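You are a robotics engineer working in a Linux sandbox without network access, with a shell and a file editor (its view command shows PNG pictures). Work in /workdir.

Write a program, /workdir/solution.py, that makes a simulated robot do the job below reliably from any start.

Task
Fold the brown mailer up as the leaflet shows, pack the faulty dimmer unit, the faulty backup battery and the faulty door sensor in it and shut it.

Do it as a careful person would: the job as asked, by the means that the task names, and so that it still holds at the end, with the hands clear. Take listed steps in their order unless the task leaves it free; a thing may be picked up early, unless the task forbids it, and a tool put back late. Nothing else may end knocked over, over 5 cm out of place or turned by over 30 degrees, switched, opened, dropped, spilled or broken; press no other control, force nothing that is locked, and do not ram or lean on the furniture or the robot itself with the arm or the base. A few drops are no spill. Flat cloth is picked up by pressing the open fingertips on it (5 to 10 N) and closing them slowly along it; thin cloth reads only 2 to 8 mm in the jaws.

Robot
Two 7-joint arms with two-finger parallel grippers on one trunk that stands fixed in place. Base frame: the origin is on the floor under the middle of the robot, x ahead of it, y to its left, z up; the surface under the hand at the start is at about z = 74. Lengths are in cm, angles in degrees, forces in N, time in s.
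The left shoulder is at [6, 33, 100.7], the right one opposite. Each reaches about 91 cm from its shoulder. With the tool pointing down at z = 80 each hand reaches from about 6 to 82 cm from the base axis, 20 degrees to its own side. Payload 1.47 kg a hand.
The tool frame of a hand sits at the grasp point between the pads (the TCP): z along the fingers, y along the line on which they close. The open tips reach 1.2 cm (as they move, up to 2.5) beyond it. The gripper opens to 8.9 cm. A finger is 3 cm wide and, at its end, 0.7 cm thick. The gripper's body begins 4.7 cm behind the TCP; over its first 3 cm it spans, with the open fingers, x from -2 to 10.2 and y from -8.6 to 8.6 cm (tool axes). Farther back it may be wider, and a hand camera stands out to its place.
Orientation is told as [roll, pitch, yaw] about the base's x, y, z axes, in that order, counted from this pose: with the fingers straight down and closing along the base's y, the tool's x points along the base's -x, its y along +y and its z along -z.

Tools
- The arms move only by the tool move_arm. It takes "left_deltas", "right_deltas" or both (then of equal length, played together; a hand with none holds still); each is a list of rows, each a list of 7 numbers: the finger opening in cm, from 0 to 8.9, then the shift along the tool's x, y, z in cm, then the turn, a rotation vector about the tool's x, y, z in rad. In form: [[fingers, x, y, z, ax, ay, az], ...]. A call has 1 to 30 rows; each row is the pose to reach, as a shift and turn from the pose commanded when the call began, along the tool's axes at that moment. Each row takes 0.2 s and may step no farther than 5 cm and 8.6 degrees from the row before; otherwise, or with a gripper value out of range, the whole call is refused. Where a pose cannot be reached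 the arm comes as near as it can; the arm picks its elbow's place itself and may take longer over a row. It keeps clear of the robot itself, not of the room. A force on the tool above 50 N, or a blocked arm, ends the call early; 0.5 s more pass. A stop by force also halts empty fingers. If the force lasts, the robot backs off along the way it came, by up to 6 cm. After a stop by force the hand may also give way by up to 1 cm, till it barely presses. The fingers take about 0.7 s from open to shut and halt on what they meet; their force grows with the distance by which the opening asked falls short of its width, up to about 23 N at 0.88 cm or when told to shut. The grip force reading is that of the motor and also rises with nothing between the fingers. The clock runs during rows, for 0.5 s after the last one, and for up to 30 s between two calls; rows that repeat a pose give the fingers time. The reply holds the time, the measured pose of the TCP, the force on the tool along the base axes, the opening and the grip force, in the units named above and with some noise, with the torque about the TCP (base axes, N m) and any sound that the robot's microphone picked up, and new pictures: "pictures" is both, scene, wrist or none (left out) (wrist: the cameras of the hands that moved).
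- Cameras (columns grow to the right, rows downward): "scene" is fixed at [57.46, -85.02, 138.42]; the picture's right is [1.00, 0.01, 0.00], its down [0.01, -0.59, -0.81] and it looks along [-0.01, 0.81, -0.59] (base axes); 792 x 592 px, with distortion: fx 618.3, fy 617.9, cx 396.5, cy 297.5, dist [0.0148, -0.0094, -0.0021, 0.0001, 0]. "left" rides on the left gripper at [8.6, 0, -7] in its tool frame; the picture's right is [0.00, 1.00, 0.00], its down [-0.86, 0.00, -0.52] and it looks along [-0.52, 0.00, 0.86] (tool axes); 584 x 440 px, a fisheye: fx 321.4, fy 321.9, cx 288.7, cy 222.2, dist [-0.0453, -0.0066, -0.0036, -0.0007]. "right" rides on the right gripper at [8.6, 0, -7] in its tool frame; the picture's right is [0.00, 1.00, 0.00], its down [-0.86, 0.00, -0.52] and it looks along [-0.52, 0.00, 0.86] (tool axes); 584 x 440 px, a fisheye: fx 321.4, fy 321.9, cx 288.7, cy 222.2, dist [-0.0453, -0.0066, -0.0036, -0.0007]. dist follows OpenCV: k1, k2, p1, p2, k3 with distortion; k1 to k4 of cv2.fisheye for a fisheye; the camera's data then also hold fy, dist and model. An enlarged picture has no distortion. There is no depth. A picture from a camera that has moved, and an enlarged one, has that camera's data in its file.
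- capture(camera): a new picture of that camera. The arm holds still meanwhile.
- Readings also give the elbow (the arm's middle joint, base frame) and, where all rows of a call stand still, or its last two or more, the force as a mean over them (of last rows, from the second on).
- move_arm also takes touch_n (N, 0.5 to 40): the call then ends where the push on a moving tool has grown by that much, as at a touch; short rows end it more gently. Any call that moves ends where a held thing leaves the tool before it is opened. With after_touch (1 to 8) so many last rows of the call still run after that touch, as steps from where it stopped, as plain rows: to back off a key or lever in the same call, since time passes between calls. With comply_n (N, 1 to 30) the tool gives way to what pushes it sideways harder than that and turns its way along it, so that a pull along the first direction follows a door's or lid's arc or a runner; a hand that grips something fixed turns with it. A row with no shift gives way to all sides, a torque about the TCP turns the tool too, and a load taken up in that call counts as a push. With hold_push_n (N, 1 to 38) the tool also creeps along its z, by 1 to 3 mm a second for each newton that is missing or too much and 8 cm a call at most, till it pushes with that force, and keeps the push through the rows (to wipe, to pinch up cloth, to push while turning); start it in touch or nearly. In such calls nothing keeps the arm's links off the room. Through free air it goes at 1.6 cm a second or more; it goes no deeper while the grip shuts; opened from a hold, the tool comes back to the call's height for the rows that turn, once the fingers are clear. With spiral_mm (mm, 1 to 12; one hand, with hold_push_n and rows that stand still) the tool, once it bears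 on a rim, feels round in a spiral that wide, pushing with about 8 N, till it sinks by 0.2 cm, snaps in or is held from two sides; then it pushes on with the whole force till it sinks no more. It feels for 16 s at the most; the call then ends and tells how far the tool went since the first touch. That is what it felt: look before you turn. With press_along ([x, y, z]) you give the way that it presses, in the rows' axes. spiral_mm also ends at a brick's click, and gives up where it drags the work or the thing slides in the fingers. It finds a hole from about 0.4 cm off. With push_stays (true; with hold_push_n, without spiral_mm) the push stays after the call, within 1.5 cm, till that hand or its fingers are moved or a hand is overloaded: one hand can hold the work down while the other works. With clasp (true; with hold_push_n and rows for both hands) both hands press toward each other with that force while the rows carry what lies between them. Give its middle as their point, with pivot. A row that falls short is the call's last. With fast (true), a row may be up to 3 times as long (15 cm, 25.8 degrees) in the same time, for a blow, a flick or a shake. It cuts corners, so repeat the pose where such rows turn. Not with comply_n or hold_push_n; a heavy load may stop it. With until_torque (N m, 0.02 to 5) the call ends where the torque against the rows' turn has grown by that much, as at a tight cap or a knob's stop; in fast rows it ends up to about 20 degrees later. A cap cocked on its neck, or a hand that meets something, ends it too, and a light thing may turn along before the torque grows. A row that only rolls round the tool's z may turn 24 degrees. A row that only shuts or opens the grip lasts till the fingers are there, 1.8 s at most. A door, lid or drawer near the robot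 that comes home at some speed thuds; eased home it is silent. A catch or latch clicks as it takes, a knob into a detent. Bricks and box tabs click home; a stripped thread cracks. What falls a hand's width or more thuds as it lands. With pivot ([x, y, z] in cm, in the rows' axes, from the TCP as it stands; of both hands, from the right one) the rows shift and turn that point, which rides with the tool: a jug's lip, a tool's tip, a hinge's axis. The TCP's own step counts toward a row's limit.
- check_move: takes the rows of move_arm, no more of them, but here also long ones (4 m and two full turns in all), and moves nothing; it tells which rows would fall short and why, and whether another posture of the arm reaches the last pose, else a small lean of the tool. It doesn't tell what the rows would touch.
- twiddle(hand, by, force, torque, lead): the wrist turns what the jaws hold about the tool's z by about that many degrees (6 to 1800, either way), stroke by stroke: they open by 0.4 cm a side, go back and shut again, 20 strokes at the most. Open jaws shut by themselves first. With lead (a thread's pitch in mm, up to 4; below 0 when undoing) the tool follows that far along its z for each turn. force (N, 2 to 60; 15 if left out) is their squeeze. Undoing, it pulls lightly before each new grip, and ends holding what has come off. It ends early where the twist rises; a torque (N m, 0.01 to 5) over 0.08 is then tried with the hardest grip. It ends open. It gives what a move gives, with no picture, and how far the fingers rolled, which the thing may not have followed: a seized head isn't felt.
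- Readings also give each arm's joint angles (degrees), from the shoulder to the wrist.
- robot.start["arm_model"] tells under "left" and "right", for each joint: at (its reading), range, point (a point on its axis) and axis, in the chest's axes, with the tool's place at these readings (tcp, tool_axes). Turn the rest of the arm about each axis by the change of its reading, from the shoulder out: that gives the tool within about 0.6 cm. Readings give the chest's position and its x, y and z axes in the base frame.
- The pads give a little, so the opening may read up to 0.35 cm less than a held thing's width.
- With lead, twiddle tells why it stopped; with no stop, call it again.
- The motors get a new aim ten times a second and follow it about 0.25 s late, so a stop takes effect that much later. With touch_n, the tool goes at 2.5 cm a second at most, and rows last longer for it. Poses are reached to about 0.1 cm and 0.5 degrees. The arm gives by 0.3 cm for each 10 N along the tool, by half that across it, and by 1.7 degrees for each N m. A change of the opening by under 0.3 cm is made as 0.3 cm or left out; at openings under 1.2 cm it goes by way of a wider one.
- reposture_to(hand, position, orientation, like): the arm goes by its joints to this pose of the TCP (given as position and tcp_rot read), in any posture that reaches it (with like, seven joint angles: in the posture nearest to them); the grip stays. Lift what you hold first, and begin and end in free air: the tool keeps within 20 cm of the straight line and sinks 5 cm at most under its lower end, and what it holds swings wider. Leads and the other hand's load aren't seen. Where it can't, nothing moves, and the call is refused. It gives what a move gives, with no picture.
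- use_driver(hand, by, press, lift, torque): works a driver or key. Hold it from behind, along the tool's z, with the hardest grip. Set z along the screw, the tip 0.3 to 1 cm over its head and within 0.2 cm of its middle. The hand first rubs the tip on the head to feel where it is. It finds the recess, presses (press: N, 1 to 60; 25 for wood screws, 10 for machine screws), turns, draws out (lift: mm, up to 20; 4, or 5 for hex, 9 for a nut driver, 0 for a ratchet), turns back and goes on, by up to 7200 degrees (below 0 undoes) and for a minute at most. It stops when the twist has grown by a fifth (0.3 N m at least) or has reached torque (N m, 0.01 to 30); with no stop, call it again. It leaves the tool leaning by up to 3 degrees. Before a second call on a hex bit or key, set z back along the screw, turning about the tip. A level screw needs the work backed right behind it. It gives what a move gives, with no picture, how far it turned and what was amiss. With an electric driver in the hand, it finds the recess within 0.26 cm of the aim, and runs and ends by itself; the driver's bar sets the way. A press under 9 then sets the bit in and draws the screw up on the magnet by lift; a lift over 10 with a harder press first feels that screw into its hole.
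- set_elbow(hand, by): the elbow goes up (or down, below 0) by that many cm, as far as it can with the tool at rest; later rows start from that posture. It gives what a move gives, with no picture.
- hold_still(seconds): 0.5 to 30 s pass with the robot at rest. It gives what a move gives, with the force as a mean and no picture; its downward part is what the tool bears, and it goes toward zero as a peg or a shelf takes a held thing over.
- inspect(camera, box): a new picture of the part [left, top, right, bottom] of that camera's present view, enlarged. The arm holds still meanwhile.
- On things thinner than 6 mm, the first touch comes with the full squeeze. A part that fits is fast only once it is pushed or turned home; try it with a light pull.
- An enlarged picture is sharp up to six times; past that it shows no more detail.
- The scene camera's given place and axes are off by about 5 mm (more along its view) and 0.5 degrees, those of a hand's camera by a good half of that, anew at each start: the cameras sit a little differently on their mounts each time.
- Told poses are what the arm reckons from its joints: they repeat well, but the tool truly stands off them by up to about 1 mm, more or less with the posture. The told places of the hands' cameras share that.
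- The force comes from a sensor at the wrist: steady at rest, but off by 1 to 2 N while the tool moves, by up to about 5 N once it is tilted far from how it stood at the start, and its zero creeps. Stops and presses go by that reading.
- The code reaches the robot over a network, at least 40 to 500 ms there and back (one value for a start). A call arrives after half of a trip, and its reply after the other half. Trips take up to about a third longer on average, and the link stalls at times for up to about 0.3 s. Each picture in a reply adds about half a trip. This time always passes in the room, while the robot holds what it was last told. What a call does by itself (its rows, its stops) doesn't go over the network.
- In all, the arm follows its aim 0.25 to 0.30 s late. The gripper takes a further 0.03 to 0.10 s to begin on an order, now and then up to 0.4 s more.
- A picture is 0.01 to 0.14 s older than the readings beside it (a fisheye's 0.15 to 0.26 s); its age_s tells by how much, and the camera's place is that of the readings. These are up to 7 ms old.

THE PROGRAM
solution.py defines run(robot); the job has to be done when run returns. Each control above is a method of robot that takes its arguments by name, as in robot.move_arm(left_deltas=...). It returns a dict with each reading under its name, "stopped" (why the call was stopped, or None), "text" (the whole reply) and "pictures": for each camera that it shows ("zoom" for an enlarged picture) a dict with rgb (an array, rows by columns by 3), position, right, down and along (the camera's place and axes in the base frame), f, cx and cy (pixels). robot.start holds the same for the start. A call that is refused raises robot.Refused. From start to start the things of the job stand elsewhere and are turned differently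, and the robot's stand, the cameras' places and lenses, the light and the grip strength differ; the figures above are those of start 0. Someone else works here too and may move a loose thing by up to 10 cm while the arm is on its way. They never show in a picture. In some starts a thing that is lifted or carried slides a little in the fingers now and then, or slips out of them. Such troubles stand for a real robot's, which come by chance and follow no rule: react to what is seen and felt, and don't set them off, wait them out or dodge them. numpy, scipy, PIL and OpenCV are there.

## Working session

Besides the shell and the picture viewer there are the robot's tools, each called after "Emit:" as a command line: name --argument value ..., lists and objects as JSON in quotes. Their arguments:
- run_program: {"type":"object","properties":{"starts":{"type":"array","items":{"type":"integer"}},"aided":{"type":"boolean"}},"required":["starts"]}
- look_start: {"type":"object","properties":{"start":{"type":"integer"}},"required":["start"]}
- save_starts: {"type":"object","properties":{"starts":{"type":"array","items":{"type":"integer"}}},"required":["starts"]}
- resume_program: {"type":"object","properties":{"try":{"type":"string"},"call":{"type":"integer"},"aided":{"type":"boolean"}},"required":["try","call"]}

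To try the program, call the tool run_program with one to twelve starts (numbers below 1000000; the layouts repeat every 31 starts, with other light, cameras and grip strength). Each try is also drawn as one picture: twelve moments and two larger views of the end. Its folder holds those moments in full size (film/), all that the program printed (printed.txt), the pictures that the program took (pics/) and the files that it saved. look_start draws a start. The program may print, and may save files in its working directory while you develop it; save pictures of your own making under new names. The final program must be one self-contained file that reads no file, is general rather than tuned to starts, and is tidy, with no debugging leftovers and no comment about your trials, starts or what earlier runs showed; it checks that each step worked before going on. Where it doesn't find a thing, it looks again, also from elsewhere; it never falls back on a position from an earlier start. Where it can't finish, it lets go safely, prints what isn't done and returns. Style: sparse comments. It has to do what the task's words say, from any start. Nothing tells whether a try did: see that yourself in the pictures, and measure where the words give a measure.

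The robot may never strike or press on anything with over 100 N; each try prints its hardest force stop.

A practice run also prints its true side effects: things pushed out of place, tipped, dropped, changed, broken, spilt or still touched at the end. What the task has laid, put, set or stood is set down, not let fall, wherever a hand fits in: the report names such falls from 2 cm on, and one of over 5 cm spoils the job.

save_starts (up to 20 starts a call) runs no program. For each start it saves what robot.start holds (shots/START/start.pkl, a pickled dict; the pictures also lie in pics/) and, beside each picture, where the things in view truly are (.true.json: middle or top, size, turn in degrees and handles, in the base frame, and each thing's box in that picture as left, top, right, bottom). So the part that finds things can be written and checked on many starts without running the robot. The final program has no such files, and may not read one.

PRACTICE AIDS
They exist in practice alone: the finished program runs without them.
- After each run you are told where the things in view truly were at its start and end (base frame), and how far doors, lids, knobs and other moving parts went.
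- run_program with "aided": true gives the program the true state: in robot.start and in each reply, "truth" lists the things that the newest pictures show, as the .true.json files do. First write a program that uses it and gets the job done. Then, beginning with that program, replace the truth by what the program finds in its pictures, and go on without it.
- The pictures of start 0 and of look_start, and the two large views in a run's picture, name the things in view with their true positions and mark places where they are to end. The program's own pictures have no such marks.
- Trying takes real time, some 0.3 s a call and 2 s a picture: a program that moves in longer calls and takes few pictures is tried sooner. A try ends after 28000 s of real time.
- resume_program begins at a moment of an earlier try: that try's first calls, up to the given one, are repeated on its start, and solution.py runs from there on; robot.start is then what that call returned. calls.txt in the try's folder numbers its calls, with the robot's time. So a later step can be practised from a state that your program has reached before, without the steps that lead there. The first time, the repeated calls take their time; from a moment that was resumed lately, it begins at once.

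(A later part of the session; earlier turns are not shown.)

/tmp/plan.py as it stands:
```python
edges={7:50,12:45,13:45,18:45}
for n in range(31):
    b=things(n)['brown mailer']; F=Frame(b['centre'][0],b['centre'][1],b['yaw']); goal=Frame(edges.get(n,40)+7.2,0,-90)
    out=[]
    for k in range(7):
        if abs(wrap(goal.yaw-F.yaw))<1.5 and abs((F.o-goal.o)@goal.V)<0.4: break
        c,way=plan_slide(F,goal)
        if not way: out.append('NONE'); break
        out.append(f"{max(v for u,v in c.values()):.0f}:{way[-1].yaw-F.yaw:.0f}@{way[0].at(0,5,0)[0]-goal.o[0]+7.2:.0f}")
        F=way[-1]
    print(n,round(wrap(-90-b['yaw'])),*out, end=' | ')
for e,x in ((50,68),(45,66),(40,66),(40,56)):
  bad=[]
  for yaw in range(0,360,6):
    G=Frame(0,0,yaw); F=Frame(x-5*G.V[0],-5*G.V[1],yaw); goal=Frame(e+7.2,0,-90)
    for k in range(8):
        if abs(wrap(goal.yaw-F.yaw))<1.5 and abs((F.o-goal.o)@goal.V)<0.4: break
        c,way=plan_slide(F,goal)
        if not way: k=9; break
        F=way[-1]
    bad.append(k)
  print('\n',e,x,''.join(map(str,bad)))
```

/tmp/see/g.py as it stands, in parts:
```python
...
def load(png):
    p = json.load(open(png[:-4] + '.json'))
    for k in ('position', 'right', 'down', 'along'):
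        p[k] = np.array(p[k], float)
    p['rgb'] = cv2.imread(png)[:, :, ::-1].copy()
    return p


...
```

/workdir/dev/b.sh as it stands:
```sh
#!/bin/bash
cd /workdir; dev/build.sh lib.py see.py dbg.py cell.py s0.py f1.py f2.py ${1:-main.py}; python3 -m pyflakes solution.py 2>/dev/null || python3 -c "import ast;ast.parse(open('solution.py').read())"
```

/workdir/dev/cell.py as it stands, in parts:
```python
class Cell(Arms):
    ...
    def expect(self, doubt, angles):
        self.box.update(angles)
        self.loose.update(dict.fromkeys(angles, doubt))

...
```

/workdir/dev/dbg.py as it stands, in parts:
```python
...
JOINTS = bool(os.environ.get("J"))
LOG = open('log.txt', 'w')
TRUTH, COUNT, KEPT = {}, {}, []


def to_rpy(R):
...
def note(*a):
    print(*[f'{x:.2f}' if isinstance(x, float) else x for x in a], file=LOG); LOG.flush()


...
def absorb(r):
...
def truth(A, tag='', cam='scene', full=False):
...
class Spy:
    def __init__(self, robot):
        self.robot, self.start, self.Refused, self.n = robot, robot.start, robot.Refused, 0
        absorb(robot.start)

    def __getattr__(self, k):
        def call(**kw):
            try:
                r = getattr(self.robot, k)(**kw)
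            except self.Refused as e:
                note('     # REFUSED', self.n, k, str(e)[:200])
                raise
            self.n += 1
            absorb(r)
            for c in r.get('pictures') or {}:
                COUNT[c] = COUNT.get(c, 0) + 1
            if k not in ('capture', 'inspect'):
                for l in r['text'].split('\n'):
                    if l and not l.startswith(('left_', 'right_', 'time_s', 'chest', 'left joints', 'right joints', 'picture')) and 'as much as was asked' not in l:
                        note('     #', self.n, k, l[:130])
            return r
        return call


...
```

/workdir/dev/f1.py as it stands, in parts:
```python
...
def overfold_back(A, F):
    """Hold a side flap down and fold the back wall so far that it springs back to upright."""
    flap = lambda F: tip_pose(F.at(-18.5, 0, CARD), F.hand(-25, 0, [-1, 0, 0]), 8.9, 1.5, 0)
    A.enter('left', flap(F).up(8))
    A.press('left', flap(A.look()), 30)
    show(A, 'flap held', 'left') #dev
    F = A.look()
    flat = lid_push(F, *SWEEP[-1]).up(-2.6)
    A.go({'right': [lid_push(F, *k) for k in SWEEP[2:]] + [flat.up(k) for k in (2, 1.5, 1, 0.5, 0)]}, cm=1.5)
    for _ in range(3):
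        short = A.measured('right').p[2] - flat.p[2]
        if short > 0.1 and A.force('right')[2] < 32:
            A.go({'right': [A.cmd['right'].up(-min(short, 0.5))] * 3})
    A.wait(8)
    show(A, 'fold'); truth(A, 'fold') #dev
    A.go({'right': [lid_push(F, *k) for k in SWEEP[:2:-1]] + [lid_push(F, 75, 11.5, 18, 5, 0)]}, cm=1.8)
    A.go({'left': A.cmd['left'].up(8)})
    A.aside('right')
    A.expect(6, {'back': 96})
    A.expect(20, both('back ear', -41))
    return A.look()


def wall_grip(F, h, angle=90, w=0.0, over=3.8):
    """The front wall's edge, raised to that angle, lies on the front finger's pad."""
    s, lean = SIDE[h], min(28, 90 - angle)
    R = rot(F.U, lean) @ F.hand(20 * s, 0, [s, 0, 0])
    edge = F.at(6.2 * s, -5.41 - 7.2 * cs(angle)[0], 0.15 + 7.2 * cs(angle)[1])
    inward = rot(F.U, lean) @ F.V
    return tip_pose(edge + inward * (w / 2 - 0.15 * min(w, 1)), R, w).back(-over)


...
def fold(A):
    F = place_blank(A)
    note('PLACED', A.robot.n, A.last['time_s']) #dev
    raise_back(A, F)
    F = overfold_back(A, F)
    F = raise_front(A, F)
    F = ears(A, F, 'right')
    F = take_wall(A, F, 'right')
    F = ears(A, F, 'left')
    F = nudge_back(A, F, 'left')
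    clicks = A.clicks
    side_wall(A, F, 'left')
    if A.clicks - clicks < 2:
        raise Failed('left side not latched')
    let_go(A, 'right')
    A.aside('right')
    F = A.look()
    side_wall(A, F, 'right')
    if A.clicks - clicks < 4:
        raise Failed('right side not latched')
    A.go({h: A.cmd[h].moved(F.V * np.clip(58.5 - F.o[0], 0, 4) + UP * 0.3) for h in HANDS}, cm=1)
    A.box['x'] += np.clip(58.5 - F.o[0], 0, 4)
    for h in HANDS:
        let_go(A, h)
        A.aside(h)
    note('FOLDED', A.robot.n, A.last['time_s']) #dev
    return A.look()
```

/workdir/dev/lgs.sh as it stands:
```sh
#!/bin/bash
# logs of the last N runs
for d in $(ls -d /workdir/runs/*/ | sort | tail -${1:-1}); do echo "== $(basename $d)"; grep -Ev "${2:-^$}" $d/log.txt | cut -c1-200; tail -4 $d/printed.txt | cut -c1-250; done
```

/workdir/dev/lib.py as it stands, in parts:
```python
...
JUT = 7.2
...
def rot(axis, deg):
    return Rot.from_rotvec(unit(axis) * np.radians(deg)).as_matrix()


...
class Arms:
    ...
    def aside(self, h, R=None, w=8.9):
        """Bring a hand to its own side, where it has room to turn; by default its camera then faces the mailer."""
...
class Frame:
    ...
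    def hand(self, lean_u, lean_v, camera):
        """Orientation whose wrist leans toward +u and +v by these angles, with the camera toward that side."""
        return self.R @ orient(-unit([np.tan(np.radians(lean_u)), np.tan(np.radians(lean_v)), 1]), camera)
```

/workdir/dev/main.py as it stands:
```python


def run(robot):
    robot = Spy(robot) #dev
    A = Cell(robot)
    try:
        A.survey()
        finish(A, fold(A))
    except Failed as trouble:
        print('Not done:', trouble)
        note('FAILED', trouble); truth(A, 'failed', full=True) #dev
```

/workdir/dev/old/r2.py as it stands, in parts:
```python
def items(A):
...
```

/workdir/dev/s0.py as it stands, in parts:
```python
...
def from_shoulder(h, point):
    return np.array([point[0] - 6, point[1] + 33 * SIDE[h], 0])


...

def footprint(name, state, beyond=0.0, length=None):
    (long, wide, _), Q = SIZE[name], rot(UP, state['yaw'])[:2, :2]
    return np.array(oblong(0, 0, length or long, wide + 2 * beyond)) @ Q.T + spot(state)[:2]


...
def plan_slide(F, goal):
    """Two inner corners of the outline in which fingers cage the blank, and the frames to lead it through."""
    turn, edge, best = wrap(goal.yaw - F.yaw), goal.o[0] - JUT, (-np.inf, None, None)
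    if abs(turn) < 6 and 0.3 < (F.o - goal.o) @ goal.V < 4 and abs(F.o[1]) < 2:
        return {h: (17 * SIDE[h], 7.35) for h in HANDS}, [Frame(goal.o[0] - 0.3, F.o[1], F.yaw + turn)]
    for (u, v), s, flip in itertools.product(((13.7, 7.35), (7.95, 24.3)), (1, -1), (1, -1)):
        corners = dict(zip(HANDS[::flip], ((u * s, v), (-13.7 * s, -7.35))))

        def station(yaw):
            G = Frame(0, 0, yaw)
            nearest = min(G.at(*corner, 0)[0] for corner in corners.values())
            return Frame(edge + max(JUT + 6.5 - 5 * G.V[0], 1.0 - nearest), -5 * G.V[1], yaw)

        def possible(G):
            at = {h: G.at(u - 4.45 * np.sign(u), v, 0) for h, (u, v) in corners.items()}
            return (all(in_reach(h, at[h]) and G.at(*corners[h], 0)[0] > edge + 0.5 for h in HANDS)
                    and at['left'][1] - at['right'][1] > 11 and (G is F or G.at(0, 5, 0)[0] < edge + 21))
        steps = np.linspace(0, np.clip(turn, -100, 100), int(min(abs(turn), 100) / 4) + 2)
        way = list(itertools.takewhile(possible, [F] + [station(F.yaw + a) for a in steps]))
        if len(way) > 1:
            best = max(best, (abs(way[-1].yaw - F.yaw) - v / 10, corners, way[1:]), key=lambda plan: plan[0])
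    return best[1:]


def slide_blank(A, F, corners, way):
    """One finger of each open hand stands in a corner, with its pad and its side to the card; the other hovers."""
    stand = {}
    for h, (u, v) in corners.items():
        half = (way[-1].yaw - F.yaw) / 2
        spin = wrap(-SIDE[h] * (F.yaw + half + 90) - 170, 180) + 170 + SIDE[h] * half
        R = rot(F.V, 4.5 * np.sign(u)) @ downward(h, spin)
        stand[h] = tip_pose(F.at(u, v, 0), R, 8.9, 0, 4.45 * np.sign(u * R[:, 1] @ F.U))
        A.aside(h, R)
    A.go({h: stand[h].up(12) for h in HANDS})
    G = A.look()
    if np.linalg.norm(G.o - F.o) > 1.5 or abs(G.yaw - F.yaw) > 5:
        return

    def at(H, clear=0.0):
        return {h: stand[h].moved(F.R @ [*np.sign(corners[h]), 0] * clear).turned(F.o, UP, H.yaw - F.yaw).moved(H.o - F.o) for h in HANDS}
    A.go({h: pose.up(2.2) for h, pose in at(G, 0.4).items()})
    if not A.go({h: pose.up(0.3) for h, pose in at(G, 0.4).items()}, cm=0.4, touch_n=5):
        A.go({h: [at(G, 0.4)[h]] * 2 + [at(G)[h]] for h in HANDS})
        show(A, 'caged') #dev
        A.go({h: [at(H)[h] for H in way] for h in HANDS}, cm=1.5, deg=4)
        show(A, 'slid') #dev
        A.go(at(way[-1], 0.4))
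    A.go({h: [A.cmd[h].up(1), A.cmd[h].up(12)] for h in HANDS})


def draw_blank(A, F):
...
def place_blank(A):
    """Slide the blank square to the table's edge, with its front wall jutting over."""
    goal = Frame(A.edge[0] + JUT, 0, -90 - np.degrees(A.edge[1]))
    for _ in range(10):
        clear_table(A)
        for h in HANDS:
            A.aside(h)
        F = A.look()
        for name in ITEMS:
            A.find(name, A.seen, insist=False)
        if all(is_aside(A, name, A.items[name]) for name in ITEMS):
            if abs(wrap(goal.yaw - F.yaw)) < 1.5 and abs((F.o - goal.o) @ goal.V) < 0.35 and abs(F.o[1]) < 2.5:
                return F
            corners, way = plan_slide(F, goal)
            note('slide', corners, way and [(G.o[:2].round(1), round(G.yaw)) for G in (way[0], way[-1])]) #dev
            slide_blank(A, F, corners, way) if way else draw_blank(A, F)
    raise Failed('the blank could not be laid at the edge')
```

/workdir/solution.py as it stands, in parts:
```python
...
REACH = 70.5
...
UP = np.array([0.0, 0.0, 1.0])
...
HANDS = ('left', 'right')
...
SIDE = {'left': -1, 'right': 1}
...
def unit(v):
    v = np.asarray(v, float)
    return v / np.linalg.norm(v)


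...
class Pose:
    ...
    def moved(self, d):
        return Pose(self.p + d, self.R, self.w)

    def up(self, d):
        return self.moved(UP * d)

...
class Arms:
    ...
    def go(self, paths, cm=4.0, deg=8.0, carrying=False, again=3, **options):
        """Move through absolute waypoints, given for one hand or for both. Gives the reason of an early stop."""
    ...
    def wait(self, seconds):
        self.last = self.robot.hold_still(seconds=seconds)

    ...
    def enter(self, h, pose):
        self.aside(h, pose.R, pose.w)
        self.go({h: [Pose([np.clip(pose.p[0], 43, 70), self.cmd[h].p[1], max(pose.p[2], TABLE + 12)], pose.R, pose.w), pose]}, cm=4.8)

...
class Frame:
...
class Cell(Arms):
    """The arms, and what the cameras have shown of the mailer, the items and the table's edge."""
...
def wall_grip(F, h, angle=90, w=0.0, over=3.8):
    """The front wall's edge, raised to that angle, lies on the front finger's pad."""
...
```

```bash
cd /workdir && dev/lgs.sh 2 'battery|sensor|dimmer|taken|put t|survey'
```

```text
== 047_start16
edge [4.00508876e+01 1.47239988e-03]
   look[68] 62.2,4.3,177 err 0.0,0.0,-0.1 0.86
slide {'right': (13.7, 7.35), 'left': (-13.7, -7.35)} [(array([55.1,  5. ]), 177), (array([48.8,  0. ]), 270)]
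   look[75] 62.2,4.4,177 err -0.0,0.1,-0.1 0.94
[78] caged t=109 | L w8.88 | R w8.88
[79] slid t=116 | L w8.88 | R e0.3 0d w8.88
   look[89] 55.8,5.2,168 err 6.7,5.3,-99.9 0.18
   BAD POSE
slide {'left': (-17, 7.35), 'right': (17, 7.35)} [(array([47. , -0.1]), -90), (array([47. , -0.1]), -90)]
   look[96] 49.1,-0.1,-92 err 0.0,0.0,-0.1 0.87
[99] caged t=143 | L w8.88 | R w8.88
[100] slid t=144 | L w8.88 | R w8.88
   look[110] 47.7,-0.2,-90 err -0.1,0.0,-0.4 0.88
slide {'left': (-17, 7.35), 'right': (17, 7.35)} [(array([47. , -0.2]), -90), (array([47. , -0.2]), -90)]
   look[117] 47.7,-0.2,-90 err -0.1,0.0,-0.3 0.86
[120] caged t=172 | L w8.88 | R w8.88
[121] slid t=172 | L e0.3 0d w8.88 | R w8.88
   look[131] 47.7,-0.2,-90 err -0.1,0.0,-0.4 0.89
slide {'left': (-17, 7.35), 'right': (17, 7.35)} [(array([47. , -0.2]), -90), (array([47. , -0.2]), -90)]
   look[138] 47.7,-0.2,-90 err -0.1,0.0,-0.3 0.87
[141] caged t=199 | L w8.88 | R w8.88
[142] slid t=200 | L w8.88 | R w8.88
   look[152] 47.6,-0.2,-91 err -0.0,0.0,-0.5 0.88
PLACED 152 212.80
   T seesaw 46.3,-0.1,-90 tilt 27 front=-4
   T held 47.2,-0.2,-90 front=1 back=30 lid=4 Rw=12
     # 170 move_arm stopped in row 3 (left hand): the held thing left the tool; the commanded pose is now the measured one
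   look[178] 46.5,0.4,-91 err -0.0,-0.1,-0.4 back=39/40 0.77
[181] flap held t=269 | L e1.1 0d F-7,2,28 w8.96
   look[185] 46.4,0.4,-92 err -0.1,-0.1,-0.7 back=39/40 0.64
[190] fold t=288 | L e1.1 1d F-5,1,26 w8.96 | R e1.4 1d F2,2,21 w0.00
   T fold 46.4,0.5,-92 back=162 lid=2 Lbe=-76 Rbe=-76 Rw=1
   look[199] 46.3,0.5,-92 err -0.1,-0.0,0.2 back=99/99 0.71
   T in 46.4,0.5,-92 back=99 Lbe=-41 Rbe=-41
[208] base held t=316 | R e1.0 0d F-6,-2,20 w0.00
   look[212] 46.4,0.4,-91 err 0.0,-0.1,-0.3 back=92/93 Lbe=-45/-41 Rbe=-50/-41 0.59
     # 217 move_arm stops so far: 1, the hardest at 50 N
     # 217 move_arm stopped in row 5 (right hand): the force on the tool passed its limit at 50 N (the readings are from after the stop); the commande
FAILED stopped in row 5 (right hand): the force on the tool passed its limit at 50 N (the readings are from after the stop); the commanded pose is now the measured one
   T failed 46.8,0.5,-93 front=89 back=92 Lbe=-41 Rbe=-41
Not done: stopped in row 5 (right hand): the force on the tool passed its limit at 50 N (the readings are from after the stop); the commanded pose is now the measured one
== 047_start7
edge [4.99937987e+01 9.63008863e-04]
   look[78] 69.6,0.1,61 err -0.2,-0.0,0.3 0.76
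slide {'left': (7.95, 24.3), 'right': (-13.7, -7.35)} [(array([68.5, -2.4]), 61), (array([65.9, -4.9]), -12)]
   look[85] 69.6,0.1,61 err -0.2,-0.0,0.2 0.84
[88] caged t=132 | L w8.89 | R w8.89
[89] slid t=137 | L w8.89 | R w8.89
     # 91 move_arm left hand out of reach, approached as far as the arm can: row 3 (row 3: the arm is stretched; short by 1.3 cm and 0.0 degrees)
FAILED the left hand cannot reach its place
   T failed 65.3,-4.3,-9 
Not done: the left hand cannot reach its place
```

```bash
cd /workdir && tail -8 runs/047_start16/calls.txt | cut -c1-400; tail -4 runs/047_start7/calls.txt | cut -c1-400; ls runs/047_start16 runs/047_start16/film; ls runs/047_start16/pics | tail -8
```

```text
211 317.2 s capture
212 317.3 s capture
213 320.2 s move_arm
214 322.7 s reposture_to
215 325.5 s move_arm
216 330.8 s move_arm
217 332.2 s move_arm
218 332.3 s capture
89 137.4 s move_arm
90 138.3 s move_arm
91 140.0 s move_arm
92 140.0 s capture
runs/047_start16:
calls.txt
film
film.png
kept.pkl
log.txt
pics
printed.txt
solution.py

runs/047_start16/film:
00_0s.png
01_16s.png
02_50s.png
03_74s.png
04_93s.png
05_123s.png
06_147s.png
07_187s.png
08_228s.png
09_265s.png
10_317s.png
11_332s.png
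237_scene.json
237_scene.png
238_left.json
238_left.png
239_right.json
239_right.png
245_scene.json
245_scene.png
```

View /workdir/runs/047_start16/film.png

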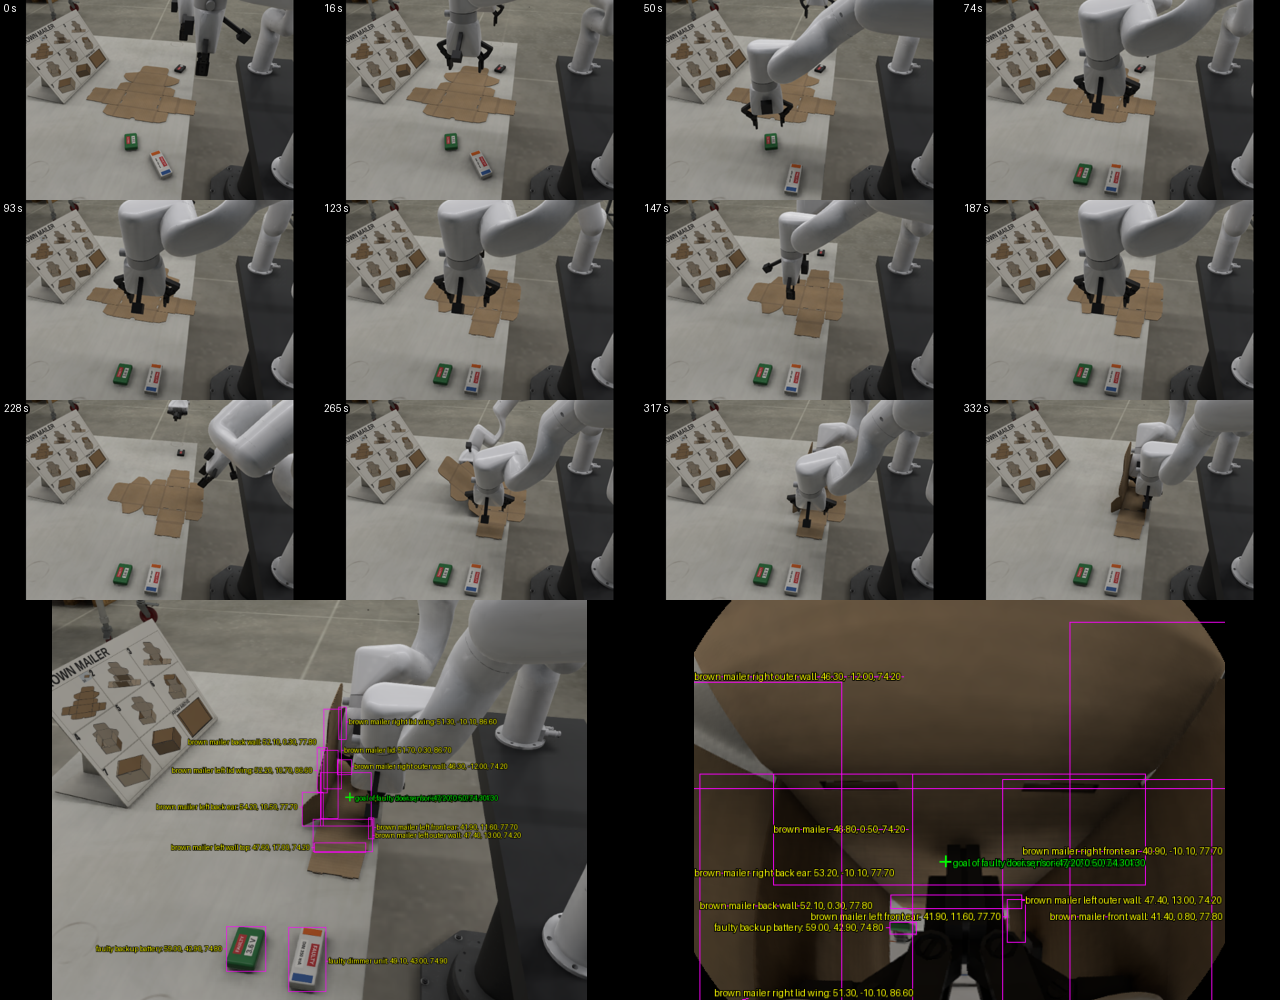

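```bash
cd /workdir && python3 - <<'E'
s=open('dev/dbg.py').read()
s=s.replace("LOG = open('log.txt', 'w')\n","LOG = open('log.txt', 'w')\nFULL = open('full.txt', 'w')\nSTATES = {}\n")
s=s.replace("""            self.n += 1
            absorb(r)
""","""            self.n += 1
            absorb(r)
            if k not in ('capture', 'inspect'):
                f = lambda v, d=0: ','.join(f'{a:.{d}f}' for a in v)
                who = ''.join(h[0] for h in HANDS if h + '_deltas' in kw or kw.get('hand') == h)
                print(self.n, f"{r['time_s']:.0f}s", k[:4], who, *[f"| {f(r[h + '_position'], 1)} r{f(r[h + '_tcp_rot'])} F{f(r[h + '_force'])} w{r[h + '_width']:.2f} q{f(r[h + '_joint angles'])}" for h in HANDS], file=FULL, flush=True)
            A = self.cell
            if A is not None:
                STATES[self.n - 1] = pickle.dumps(dict(box=A.box, loose=A.loose, mounts=A.mounts, items=A.items, edge=A.edge, clicks=A.clicks, cmd={h: (A.cmd[h].p, A.cmd[h].R, A.cmd[h].w) for h in HANDS}))
                pickle.dump(STATES, open('states.pkl', 'wb'))
""")
s=s.replace("""        absorb(robot.start)
""","""        self.cell = None
        absorb(robot.start)
""")
open('dev/dbg.py','w').write(s)
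s=open('dev/main.py').read()
s=s.replace("    A = Cell(robot)\n","    A = Cell(robot)\n    robot.cell = A #dev\n")
open('dev/main.py','w').write(s)
E
cat > dev/r.sh <<'E'
#!/bin/bash
# dev/r.sh RUN CALL <<statements : build a solution.py that goes on from that call (A, F are set)
cd /workdir; python3 - "$1" "$2" "$(cat)" <<'P'
import sys,pickle,os,glob,textwrap,base64
d=glob.glob(f'runs/{sys.argv[1]}*')[0]; n=int(sys.argv[2])
if os.path.exists(d+'/states.pkl') and n in pickle.load(open(d+'/states.pkl','rb')):
    st=pickle.load(open(d+'/states.pkl','rb'))[n]
else:
    k=[k for k in pickle.load(open(d+'/kept.pkl','rb')) if k['call']<=n][-1]; T=k['truth']
    st=pickle.dumps(dict(box=dict(k['guess'],x=T['x'],y=T['y'],yaw=T['yaw']),loose=k['loose'],mounts=k['mounts'],cmd=k['cmd'],items={i:T[i] for i in ('battery','sensor','dimmer') if i in T},edge=[40,0],clicks=0))
open('dev/x1.py','w').write(f'''

def run(robot):
    import base64
    robot = Spy(robot); robot.n = {n}
    A = Cell(robot)
    st = pickle.loads(base64.b64decode({base64.b64encode(st)!r}))
    A.cmd = {{h: Pose(*p) for h, p in st.pop('cmd').items()}}
    A.__dict__.update(st); robot.cell = A
    F = Frame(A.box['x'], A.box['y'], A.box['yaw'])
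    try:
'''+textwrap.indent(sys.argv[3],' '*8)+'''
    except Failed as trouble:
        print('Not done:', trouble)
        note('FAILED', trouble); truth(A, 'failed', full=True)
''')
P
dev/b.sh x1.py
E
chmod +x dev/r.sh
python3 - <<'E'
s=open('/workdir/dev/s0.py').read()
s=s.replace("{h: (17 * SIDE[h], 7.35) for h in HANDS}, [Frame(goal.o[0] - 0.3,","{h: (18 * SIDE[h], 6.9) for h in HANDS}, [Frame(goal.o[0] - 0.35,")
s=s.replace("""        A.go(at(way[-1], 0.4))
    A.go({h: [A.cmd[h].up(1), A.cmd[h].up(12)] for h in HANDS})
""","""        A.go(at(way[-1], 0.4))
        A.box.update(x=way[-1].o[0], y=way[-1].o[1], yaw=way[-1].yaw)
    A.go({h: [A.cmd[h].up(1.5), raised(h, A.cmd[h], 12)] for h in HANDS})
""")
s=s.replace("A.go({h: stand[h].up(12) for h in HANDS})","A.go({h: raised(h, stand[h], 12) for h in HANDS})")
s=s.replace("""def footprint(""","""def raised(h, pose, rise):
    \"\"\"A pose above this one; near the end of the arm's reach it is drawn in as well.\"\"\"
    away = from_shoulder(h, pose.p)
    return pose.moved(UP * rise - unit(away) * max(0, np.linalg.norm(away) - REACH + rise / 3))


def footprint(""")
open('/workdir/dev/s0.py','w').write(s)
E
dev/r.sh 047_start16 212 <<'E'
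base = A.cmd['right']
A.wait(0.5)
start = wall_grip(F, 'left', 0, 8.9, 2.4).moved(-F.V * 2.6)
A.enter('left', start.up(9))
way = [wall_grip(F, 'left', a, 8.9 - max(0, a - 30) / 12, 2.4 + max(0, a - 50) / 28) for a in range(0, 91, 6)]
A.go({'left': [start, start.moved(F.V * 1.8)] + way[:6]}, cm=2)
for q in way[6:]:
    A.go({'left': q}, cm=2); truth(A, 'w', 'right')
for w in (3, 2, 1, 0):
    A.go({'left': wall_grip(F, 'left', 90, w)}); truth(A, 'w', 'left')
E
```

```text
(no output)
```

Emit:
resume_program --try "047_start16" --call 212 --aided true

```text
start 16: the program ran to its end; ended at 342 s after 33 calls; force stops 0; side effects: returns box is still touched; returns box front is still touched; picture: runs/048_start16/film.png
truly, at the start (base frame, cm): brown mailer middle [62.2, 4.3, 74.1], turned 177.0 degrees; faulty dimmer unit middle [47.9, 37.2, 74.9], turned 123.0 degrees; brown mailer inside top [62.2, 3.9, 74.3], turned 177.0 degrees; faulty backup battery middle [60.1, 29.2, 74.8], turned -73.0 degrees; faulty door sensor middle [47.8, -24.8, 74.8], turned 70.0 degrees; brown mailer right back ear middle [50.9, -4.0, 74.1], turned to 0.0 degrees (shut 90.0, open 0.0); brown mailer right lid wing middle [50.9, -13.0, 74.1], turned to 0.0 degrees (shut 90.0, open 0.0); brown mailer right wall top middle [45.8, 5.2, 74.1], turned to 0.0 degrees (shut 90.0, open 0.0); brown mailer right outer wall middle [49.7, 5.0, 74.1], turned to -0.0 degrees (shut 90.0, open 0.0); brown mailer right inner wall middle [41.8, 5.4, 74.1], turned to 0.0 degrees (shut 90.0, open 0.0); brown mailer back wall middle [61.8, -4.7, 74.1], turned to -0.0 degrees (shut 90.0, open 0.0); brown mailer lid middle [61.3, -13.6, 74.1], turned to -0.0 degrees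 (shut 90.0, open 0.0); brown mailer tuck flap middle [60.8, -22.1, 74.1], turned to -0.0 degrees (shut 90.0, open 0.0); brown mailer right front ear middle [51.8, 13.8, 74.1], turned to -0.0 degrees (shut 90.0, open 0.0); brown mailer front wall middle [62.7, 13.3, 74.1], turned to 0.0 degrees (shut 90.0, open 0.0); brown mailer left lid wing middle [71.7, -14.1, 74.1], turned to 0.0 degrees (shut 90.0, open 0.0)
truly, at the end (base frame, cm): brown mailer middle [46.6, 0.6, 74.1], turned -93.0 degrees; faulty dimmer unit middle [49.1, 43.0, 74.9], turned 90.0 degrees; brown mailer inside top [47.0, 0.5, 74.3], turned -93.0 degrees; faulty backup battery middle [59.0, 42.9, 74.8], turned -90.0 degrees; brown mailer front wall middle [41.2, 0.8, 77.8], turned to 88.6 degrees (shut 90.0, open 0.0); brown mailer left front ear middle [41.8, 11.7, 77.7], turned to 1.2 degrees (shut 90.0, open 0.0); brown mailer back wall middle [52.0, 0.3, 77.8], turned to 91.2 degrees (shut 90.0, open 0.0); brown mailer right front ear middle [40.6, -10.0, 77.7], turned to 0.1 degrees (shut 90.0, open 0.0); brown mailer right outer wall middle [46.0, -11.9, 74.2], turned to 0.2 degrees (shut 90.0, open 0.0); brown mailer right back ear middle [53.0, -10.1, 77.7], turned to -41.4 degrees (shut 90.0, open 0.0); brown mailer left outer wall middle [47.3, 13.0, 74.2], turned to 0.1 degrees (shut 90.0, open 0.0); brown mailer lid middle [51.7, 0.3, 86.7], turned to 0.8 degrees (shut 90.0, open 0.0); brown mailer right lid wing middle [51.2, -10.1, 86.6], turned to 0.1 degrees (shut 90.0, open 0.0); brown mailer left lid wing middle [52.2, 10.7, 86.6], turned to 0.0 degrees (shut 90.0, open 0.0); brown mailer left back ear middle [54.1, 10.5, 77.7], turned to -41.5 degrees (shut 90.0, open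 0.0); brown mailer left wall top middle [47.5, 17.0, 74.2], turned to -0.8 degrees (shut 90.0, open 0.0)
truly, parts that move: brown mailer right back ear turns from 90 (shut) to 0 (open) degrees: 0 at the start, -76.2 to 0.2 on the way, -41.4 at the end; brown mailer right lid wing turns from 90 (shut) to 0 (open) degrees: 0 at the start, 0 to 12 on the way, 0.1 at the end; brown mailer right wall top turns from 90 (shut) to 0 (open) degrees: 0 at the start, -0.1 to 0 on the way, -0.1 at the end; brown mailer right outer wall turns from 90 (shut) to 0 (open) degrees: -0 at the start, -0.3 to 0.2 on the way, 0.2 at the end; brown mailer right inner wall turns from 90 (shut) to 0 (open) degrees: 0 at the start, -0.2 to 0 on the way, -0.2 at the end; brown mailer back wall turns from 90 (shut) to 0 (open) degrees: -0 at the start, -0.9 to 161.9 on the way, 91.2 at the end; brown mailer lid turns from 90 (shut) to 0 (open) degrees: -0 at the start, -0 to 4.4 on the way, 0.8 at the end; brown mailer tuck flap turns from 90 (shut) to 0 (open) degrees: -0 at the start, -0 to -0 on the way, 0 at the end
```

```bash
cd /workdir && cat runs/048_start16/full.txt; cat runs/048_start16/log.txt | tail -8; ls runs/048_start16/pics | tail -4
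```

```text
213 313s hold  | 46.9,17.9,82.8 r0,-25,-91 F0,0,0 w8.88 q-29,7,41,138,34,36,72 | 45.9,-3.5,77.0 r-0,-30,88 F-7,-3,22 w0.00 q12,22,21,132,58,21,68
214 316s move l | 52.0,33.9,99.0 r0,-25,-91 F0,0,0 w8.88 q-39,1,27,114,25,73,67 | 45.9,-3.5,77.0 r-0,-30,88 F-6,-3,22 w0.00 q12,22,21,132,58,21,68
215 318s repo l | 52.0,34.0,98.9 r29,-18,-101 F0,0,0 w8.88 q15,-18,-23,140,30,37,54 | 46.0,-3.5,77.0 r-0,-30,88 F-6,-3,22 w0.00 q12,22,21,132,58,21,68
216 321s move l | 35.8,6.5,84.1 r30,-18,-100 F0,0,0 w8.88 q117,-10,-59,163,58,-21,78 | 46.0,-3.5,77.0 r-0,-30,88 F-6,-2,22 w0.00 q12,22,21,132,58,21,68
217 324s move l | 39.2,6.6,78.7 r30,-17,-101 F-3,1,-2 w8.88 q163,-29,-113,157,47,-38,73 | 46.1,-3.4,77.1 r-0,-30,88 F-3,-1,19 w0.00 q12,22,21,131,58,20,68
218 326s move l | 39.5,6.6,79.4 r30,-17,-101 F-2,0,-2 w8.44 q162,-27,-112,157,48,-36,73 | 46.2,-3.5,77.1 r-1,-30,88 F-2,-0,19 w0.00 q12,22,21,131,58,20,68
220 327s move l | 39.6,6.7,79.9 r30,-17,-101 F-2,-0,-2 w7.96 q160,-25,-110,157,49,-34,73 | 46.2,-3.4,77.1 r-1,-30,88 F-2,-0,19 w0.00 q12,22,21,131,58,20,68
222 329s move l | 39.8,6.7,80.5 r30,-17,-101 F-3,1,-2 w7.40 q159,-23,-109,157,50,-32,73 | 46.2,-3.4,77.1 r-1,-30,88 F-2,0,18 w0.00 q12,22,21,131,58,20,68
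224 329s move l | 40.2,6.7,80.9 r30,-18,-101 F-2,1,-2 w6.96 q158,-22,-108,157,50,-30,73 | 46.2,-3.4,77.1 r-1,-30,88 F-2,-0,18 w0.00 q12,22,21,131,58,20,68
226 330s move l | 40.5,6.6,81.1 r30,-17,-101 F-3,0,-1 w6.40 q157,-21,-108,156,50,-29,72 | 46.2,-3.4,77.1 r-1,-30,88 F-1,0,18 w0.00 q12,22,21,131,58,20,68
228 332s move l | 41.2,6.5,81.0 r26,-18,-99 F-2,-1,-2 w5.95 q158,-17,-111,153,55,-20,70 | 46.2,-3.4,77.1 r-1,-30,88 F-2,0,18 w0.00 q12,22,21,131,58,20,68
230 333s move l | 41.7,6.5,80.8 r20,-19,-97 F-2,-0,-1 w5.40 q173,-9,-129,150,57,-4,70 | 46.2,-3.4,77.1 r-1,-30,88 F-1,0,18 w0.00 q12,22,21,131,58,20,68
232 334s move l | 42.2,6.5,80.6 r13,-19,-95 F-2,-1,-1 w4.91 q177,-8,-138,148,39,6,86 | 46.2,-3.4,77.1 r-1,-30,88 F-1,0,18 w0.00 q12,22,21,131,58,20,68
234 335s move l | 42.6,6.5,80.3 r7,-20,-93 F-2,1,-1 w4.49 q176,-10,-141,144,32,14,91 | 46.2,-3.4,77.1 r-1,-30,88 F-1,0,18 w0.00 q12,22,21,131,58,20,68
236 337s move l | 43.0,6.3,80.0 r0,-20,-91 F-2,-1,0 w3.93 q170,-14,-139,140,23,22,98 | 46.2,-3.4,77.1 r-1,-30,88 F-1,0,18 w0.00 q12,22,21,131,58,20,68
238 338s move l | 42.6,6.4,80.1 r0,-20,-91 F-2,0,-1 w3.04 q170,-13,-138,141,24,21,97 | 46.2,-3.4,77.1 r-1,-30,88 F-1,0,18 w0.00 q12,22,21,131,58,20,68
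240 340s move l | 42.1,6.5,80.1 r0,-20,-91 F-2,0,0 w2.00 q166,-12,-134,142,23,21,98 | 46.2,-3.4,77.1 r-1,-30,88 F-1,0,18 w0.00 q12,22,21,131,58,20,68
242 341s move l | 41.6,6.5,80.1 r0,-20,-91 F-2,-1,-0 w1.00 q165,-12,-133,143,24,21,98 | 46.2,-3.4,77.1 r-1,-30,88 F-1,0,18 w0.00 q12,22,21,131,58,20,68
244 342s move l | 41.4,6.4,80.1 r1,-20,-92 F1,0,1 w0.36 q162,-12,-129,143,22,20,99 | 46.2,-3.4,77.1 r-0,-30,88 F-1,-0,18 w0.00 q11,22,21,131,58,21,68
   T w 46.7,0.6,-93 front=68
   T w 46.7,0.6,-93 front=74
   T w 46.7,0.6,-93 front=80
   T w 46.7,0.6,-93 front=86
   T w 46.7,0.6,-93 
   T w 46.7,0.6,-93 
   T w 46.7,0.6,-94 
   T w 46.6,0.6,-93 front=89
281_left.json
281_left.png
283_left.json
283_left.png
```

```bash
cd /workdir && python3 - <<'E'
s=open('dev/f1.py').read()
s=s.replace("R = rot(F.U, lean) @ F.hand(20 * s, 0, [s, 0, 0])","R = rot(F.U, lean) @ F.hand(20 * s * (1 - lean / 28), 0, [s, 0, 0])")
s=s.replace("""    A.aside('right')
    A.expect(3, {'front': 90})
""","""    A.aside('right')
    shift = [np.clip(A.edge[0] + 11, 55, 60) - F.o[0], -F.o[1], 0]
    A.go({'left': A.cmd['left'].moved(shift)}, cm=1)
    A.box.update(x=F.o[0] + shift[0], y=0)
    A.expect(3, {'front': 90})
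""")
s=s.replace("""    A.go({h: A.cmd[h].moved(F.V * np.clip(58.5 - F.o[0], 0, 4) + UP * 0.3) for h in HANDS}, cm=1)
    A.box['x'] += np.clip(58.5 - F.o[0], 0, 4)
""","")
open('dev/f1.py','w').write(s)
s=open('dev/s0.py').read()
s=s.replace("abs(F.o[1]) < 2:","abs(F.o[1] - goal.o[1]) < 2:").replace("abs(F.o[1]) < 2.5:","abs(F.o[1] - goal.o[1]) < 2.5:")
s=s.replace("1.0 - nearest), -5 * G.V[1], yaw)","1.0 - nearest), goal.o[1] - 5 * G.V[1], yaw)")
s=s.replace("A.edge[0] + JUT, 0,","A.edge[0] + JUT - 2 * A.edge[1], -2,")
open('dev/s0.py','w').write(s)
E
dev/b.sh; FILES="dbg.py cell.py s0.py" dev/t.sh < <(sed 's/+7.2,0,-90/+7.2,-2,-90/' /tmp/plan.py) | tr '|' '\n' | grep -E "NONE|^ ?(7|4|14|17|19|21) |^ [45]"
```

```text
 4 -161 24:-100@17 7:-61@14 7:0@12 
 5 16 7:16@14 7:0@12 
 7 -151 24:-73@14 7:-78@14 7:0@12 
 14 162 24:100@17 7:62@14 7:0@12 
 17 -173 7:-92@14 7:-81@14 7:0@12 
 19 -151 7:-69@14 7:-82@14 7:0@12 
 21 -154 24:-96@15 7:-58@14 7:0@12 
 50 68 333333333399999999999737777777739222222222222222222222222293
 45 66 333333333333999999933333333333332222222222222222222222222223
 40 66 333333333333999999933333333333332222222222222222222222222223
 40 56 223333333333333333333333333332222222222222222222222222222222
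```

Emit:
run_program --starts '[16,7]' --aided true

```text
start 16: the program ran to its end; ended at 753 s after 451 calls; force stops 0; side effects: none; picture: runs/049_start16/film.png
truly, at the start (base frame, cm): brown mailer middle [62.2, 4.3, 74.1], turned 177.0 degrees; faulty dimmer unit middle [47.9, 37.2, 74.9], turned 123.0 degrees; brown mailer inside top [62.2, 3.9, 74.3], turned 177.0 degrees; faulty backup battery middle [60.1, 29.2, 74.8], turned -73.0 degrees; faulty door sensor middle [47.8, -24.8, 74.8], turned 70.0 degrees; brown mailer right back ear middle [50.9, -4.0, 74.1], turned to 0.0 degrees (shut 90.0, open 0.0); brown mailer right lid wing middle [50.9, -13.0, 74.1], turned to 0.0 degrees (shut 90.0, open 0.0); brown mailer right wall top middle [45.8, 5.2, 74.1], turned to 0.0 degrees (shut 90.0, open 0.0); brown mailer right outer wall middle [49.7, 5.0, 74.1], turned to -0.0 degrees (shut 90.0, open 0.0); brown mailer right inner wall middle [41.8, 5.4, 74.1], turned to 0.0 degrees (shut 90.0, open 0.0); brown mailer back wall middle [61.8, -4.7, 74.1], turned to -0.0 degrees (shut 90.0, open 0.0); brown mailer lid middle [61.3, -13.6, 74.1], turned to -0.0 degrees (shut 90.0, open 0.0); brown mailer tuck flap middle [60.8, -22.1, 74.1], turned to -0.0 degrees (shut 90.0, open 0.0); brown mailer right front ear middle [51.8, 13.8, 74.1], turned to -0.0 degrees (shut 90.0, open 0.0); brown mailer front wall middle [62.7, 13.3, 74.1], turned to 0.0 degrees (shut 90.0, open 0.0); brown mailer left lid wing middle [71.7, -14.1, 74.1], turned to 0.0 degrees (shut 90.0, open 0.0)
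truly, at the end (base frame, cm): brown mailer middle [55.4, 0.2, 74.1], turned -92.0 degrees; faulty dimmer unit middle [55.8, 0.4, 78.5], turned 50.0 degrees; faulty backup battery middle [55.7, 0.0, 75.1], turned 178.0 degrees; faulty door sensor middle [55.7, 0.2, 76.8], turned 178.0 degrees; brown mailer tuck flap middle [58.1, 0.1, 93.8], turned to 54.9 degrees (shut 90.0, open 0.0); brown mailer lid middle [60.8, 0.0, 86.7], turned to -0.4 degrees (shut 90.0, open 0.0); brown mailer left lid wing middle [58.3, 7.7, 86.6], turned to 93.5 degrees (shut 90.0, open 0.0); brown mailer right lid wing middle [57.8, -7.4, 86.6], turned to 94.6 degrees (shut 90.0, open 0.0); brown mailer left wall top middle [55.6, 8.7, 81.5], turned to 81.0 degrees (shut 90.0, open 0.0); brown mailer right wall top middle [55.1, -8.3, 81.5], turned to 80.8 degrees (shut 90.0, open 0.0); brown mailer back wall middle [60.7, 0.0, 77.8], turned to 90.1 degrees (shut 90.0, open 0.0); brown mailer left inner wall middle [55.6, 8.3, 78.0], turned to 98.4 degrees (shut 90.0, open 0.0); brown mailer left outer wall middle [55.6, 9.1, 77.8], turned to 89.7 degrees (shut 90.0, open 0.0); brown mailer left front ear middle [52.6, 8.8, 77.7], turned to 89.5 degrees (shut 90.0, open 0.0); brown mailer front wall middle [49.9, 0.4, 77.8], turned to 89.8 degrees (shut 90.0, open 0.0); brown mailer right inner wall middle [55.1, -7.9, 78.0], turned to 98.5 degrees (shut 90.0, open 0.0)
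truly, parts that move: brown mailer right back ear turns from 90 (shut) to 0 (open) degrees: 0 at the start, -75.8 to 151.1 on the way, 89.5 at the end; brown mailer right lid wing turns from 90 (shut) to 0 (open) degrees: 0 at the start, 0 to 163.3 on the way, 94.6 at the end; brown mailer right wall top turns from 90 (shut) to 0 (open) degrees: 0 at the start, -0.1 to 98.2 on the way, 80.8 at the end; brown mailer right outer wall turns from 90 (shut) to 0 (open) degrees: -0 at the start, -0.2 to 90.3 on the way, 89.7 at the end; brown mailer right inner wall turns from 90 (shut) to 0 (open) degrees: 0 at the start, -0.2 to 110.1 on the way, 98.5 at the end; brown mailer back wall turns from 90 (shut) to 0 (open) degrees: -0 at the start, -0.8 to 161.8 on the way, 90.1 at the end; brown mailer lid turns from 90 (shut) to 0 (open) degrees: -0 at the start, -0.7 to 4.3 on the way, -0.4 at the end; brown mailer tuck flap turns from 90 (shut) to 0 (open) degrees: -0 at the start, -0.5 to 110.6 on the way, 54.9 at the end
Not done: the left hand cannot reach its place

start 7: the program ran to its end; ended at 967 s after 649 calls; force stops 0; side effects: none; picture: runs/049_start7/film.png
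truly, at the start (base frame, cm): brown mailer middle [69.8, 0.1, 74.1], turned 61.0 degrees; faulty dimmer unit middle [63.0, 37.4, 74.9], turned 4.0 degrees; brown mailer inside top [69.4, 0.3, 74.3], turned 61.0 degrees; faulty backup battery middle [70.8, 26.1, 74.8], turned -73.0 degrees; faulty door sensor middle [59.9, -30.4, 74.8], turned 107.0 degrees; brown mailer left inner wall middle [59.9, -17.8, 74.1], turned to 0.0 degrees (shut 90.0, open 0.0); brown mailer left lid wing middle [49.1, -0.4, 74.1], turned to 0.0 degrees (shut 90.0, open 0.0); brown mailer left back ear middle [56.7, -5.2, 74.1], turned to 0.0 degrees (shut 90.0, open 0.0); brown mailer left wall top middle [61.8, -14.4, 74.1], turned to 0.0 degrees (shut 90.0, open 0.0); brown mailer left outer wall middle [63.7, -10.9, 74.1], turned to -0.0 degrees (shut 90.0, open 0.0); brown mailer lid middle [54.0, 8.7, 74.1], turned to -0.0 degrees (shut 90.0, open 0.0); brown mailer back wall middle [61.8, 4.4, 74.1], turned to -0.0 degrees (shut 90.0, open 0.0); brown mailer left front ear middle [72.3, -13.7, 74.1], turned to -0.0 degrees (shut 90.0, open 0.0); brown mailer tuck flap middle [46.5, 12.8, 74.1], turned to -0.0 degrees (shut 90.0, open 0.0)
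truly, at the end (base frame, cm): brown mailer middle [60.1, 0.1, 74.1], turned -91.0 degrees; faulty dimmer unit middle [58.9, 43.0, 74.9], turned -90.0 degrees; brown mailer inside top [60.5, 0.1, 74.3], turned -91.0 degrees; faulty backup battery middle [60.5, 0.1, 75.1], turned 178.0 degrees; faulty door sensor middle [60.6, 0.0, 76.8], turned 178.0 degrees; brown mailer right lid wing middle [65.3, -10.4, 86.6], turned to 0.4 degrees (shut 90.0, open 0.0); brown mailer left lid wing middle [65.9, 10.4, 86.6], turned to 0.3 degrees (shut 90.0, open 0.0); brown mailer left wall top middle [60.3, 8.7, 81.5], turned to 80.1 degrees (shut 90.0, open 0.0); brown mailer right wall top middle [59.8, -8.4, 81.5], turned to 80.2 degrees (shut 90.0, open 0.0); brown mailer tuck flap middle [65.7, 0.0, 95.2], turned to 0.0 degrees (shut 90.0, open 0.0); brown mailer left outer wall middle [60.3, 9.0, 77.8], turned to 89.7 degrees (shut 90.0, open 0.0); brown mailer right outer wall middle [59.8, -8.7, 77.8], turned to 89.7 degrees (shut 90.0, open 0.0); brown mailer left inner wall middle [60.3, 8.3, 78.0], turned to 99.2 degrees (shut 90.0, open 0.0); brown mailer right inner wall middle [59.9, -8.0, 78.0], turned to 99.2 degrees (shut 90.0, open 0.0); brown mailer left front ear middle [57.2, 8.7, 77.7], turned to 89.5 degrees (shut 90.0, open 0.0); brown mailer right front ear middle [56.8, -8.3, 77.7], turned to 89.5 degrees (shut 90.0, open 0.0)
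truly, parts that move: brown mailer left inner wall turns from 90 (shut) to 0 (open) degrees: 0 at the start, 0 to 110.4 on the way, 99.2 at the end; brown mailer left lid wing turns from 90 (shut) to 0 (open) degrees: 0 at the start, 0 to 0.4 on the way, 0.3 at the end; brown mailer left back ear turns from 90 (shut) to 0 (open) degrees: 0 at the start, -74 to 151.6 on the way, 89.5 at the end; brown mailer left wall top turns from 90 (shut) to 0 (open) degrees: 0 at the start, -1.1 to 98.1 on the way, 80.1 at the end; brown mailer left outer wall turns from 90 (shut) to 0 (open) degrees: -0 at the start, -0.3 to 90.3 on the way, 89.7 at the end; brown mailer lid turns from 90 (shut) to 0 (open) degrees: -0 at the start, -0 to 4.7 on the way, 0.3 at the end; brown mailer back wall turns from 90 (shut) to 0 (open) degrees: -0 at the start, -0.9 to 161.3 on the way, 89.1 at the end; brown mailer left front ear turns from 90 (shut) to 0 (open) degrees: -0 at the start, -0 to 163.3 on the way, 89.5 at the end
Not done: the dimmer could not be gripped
```

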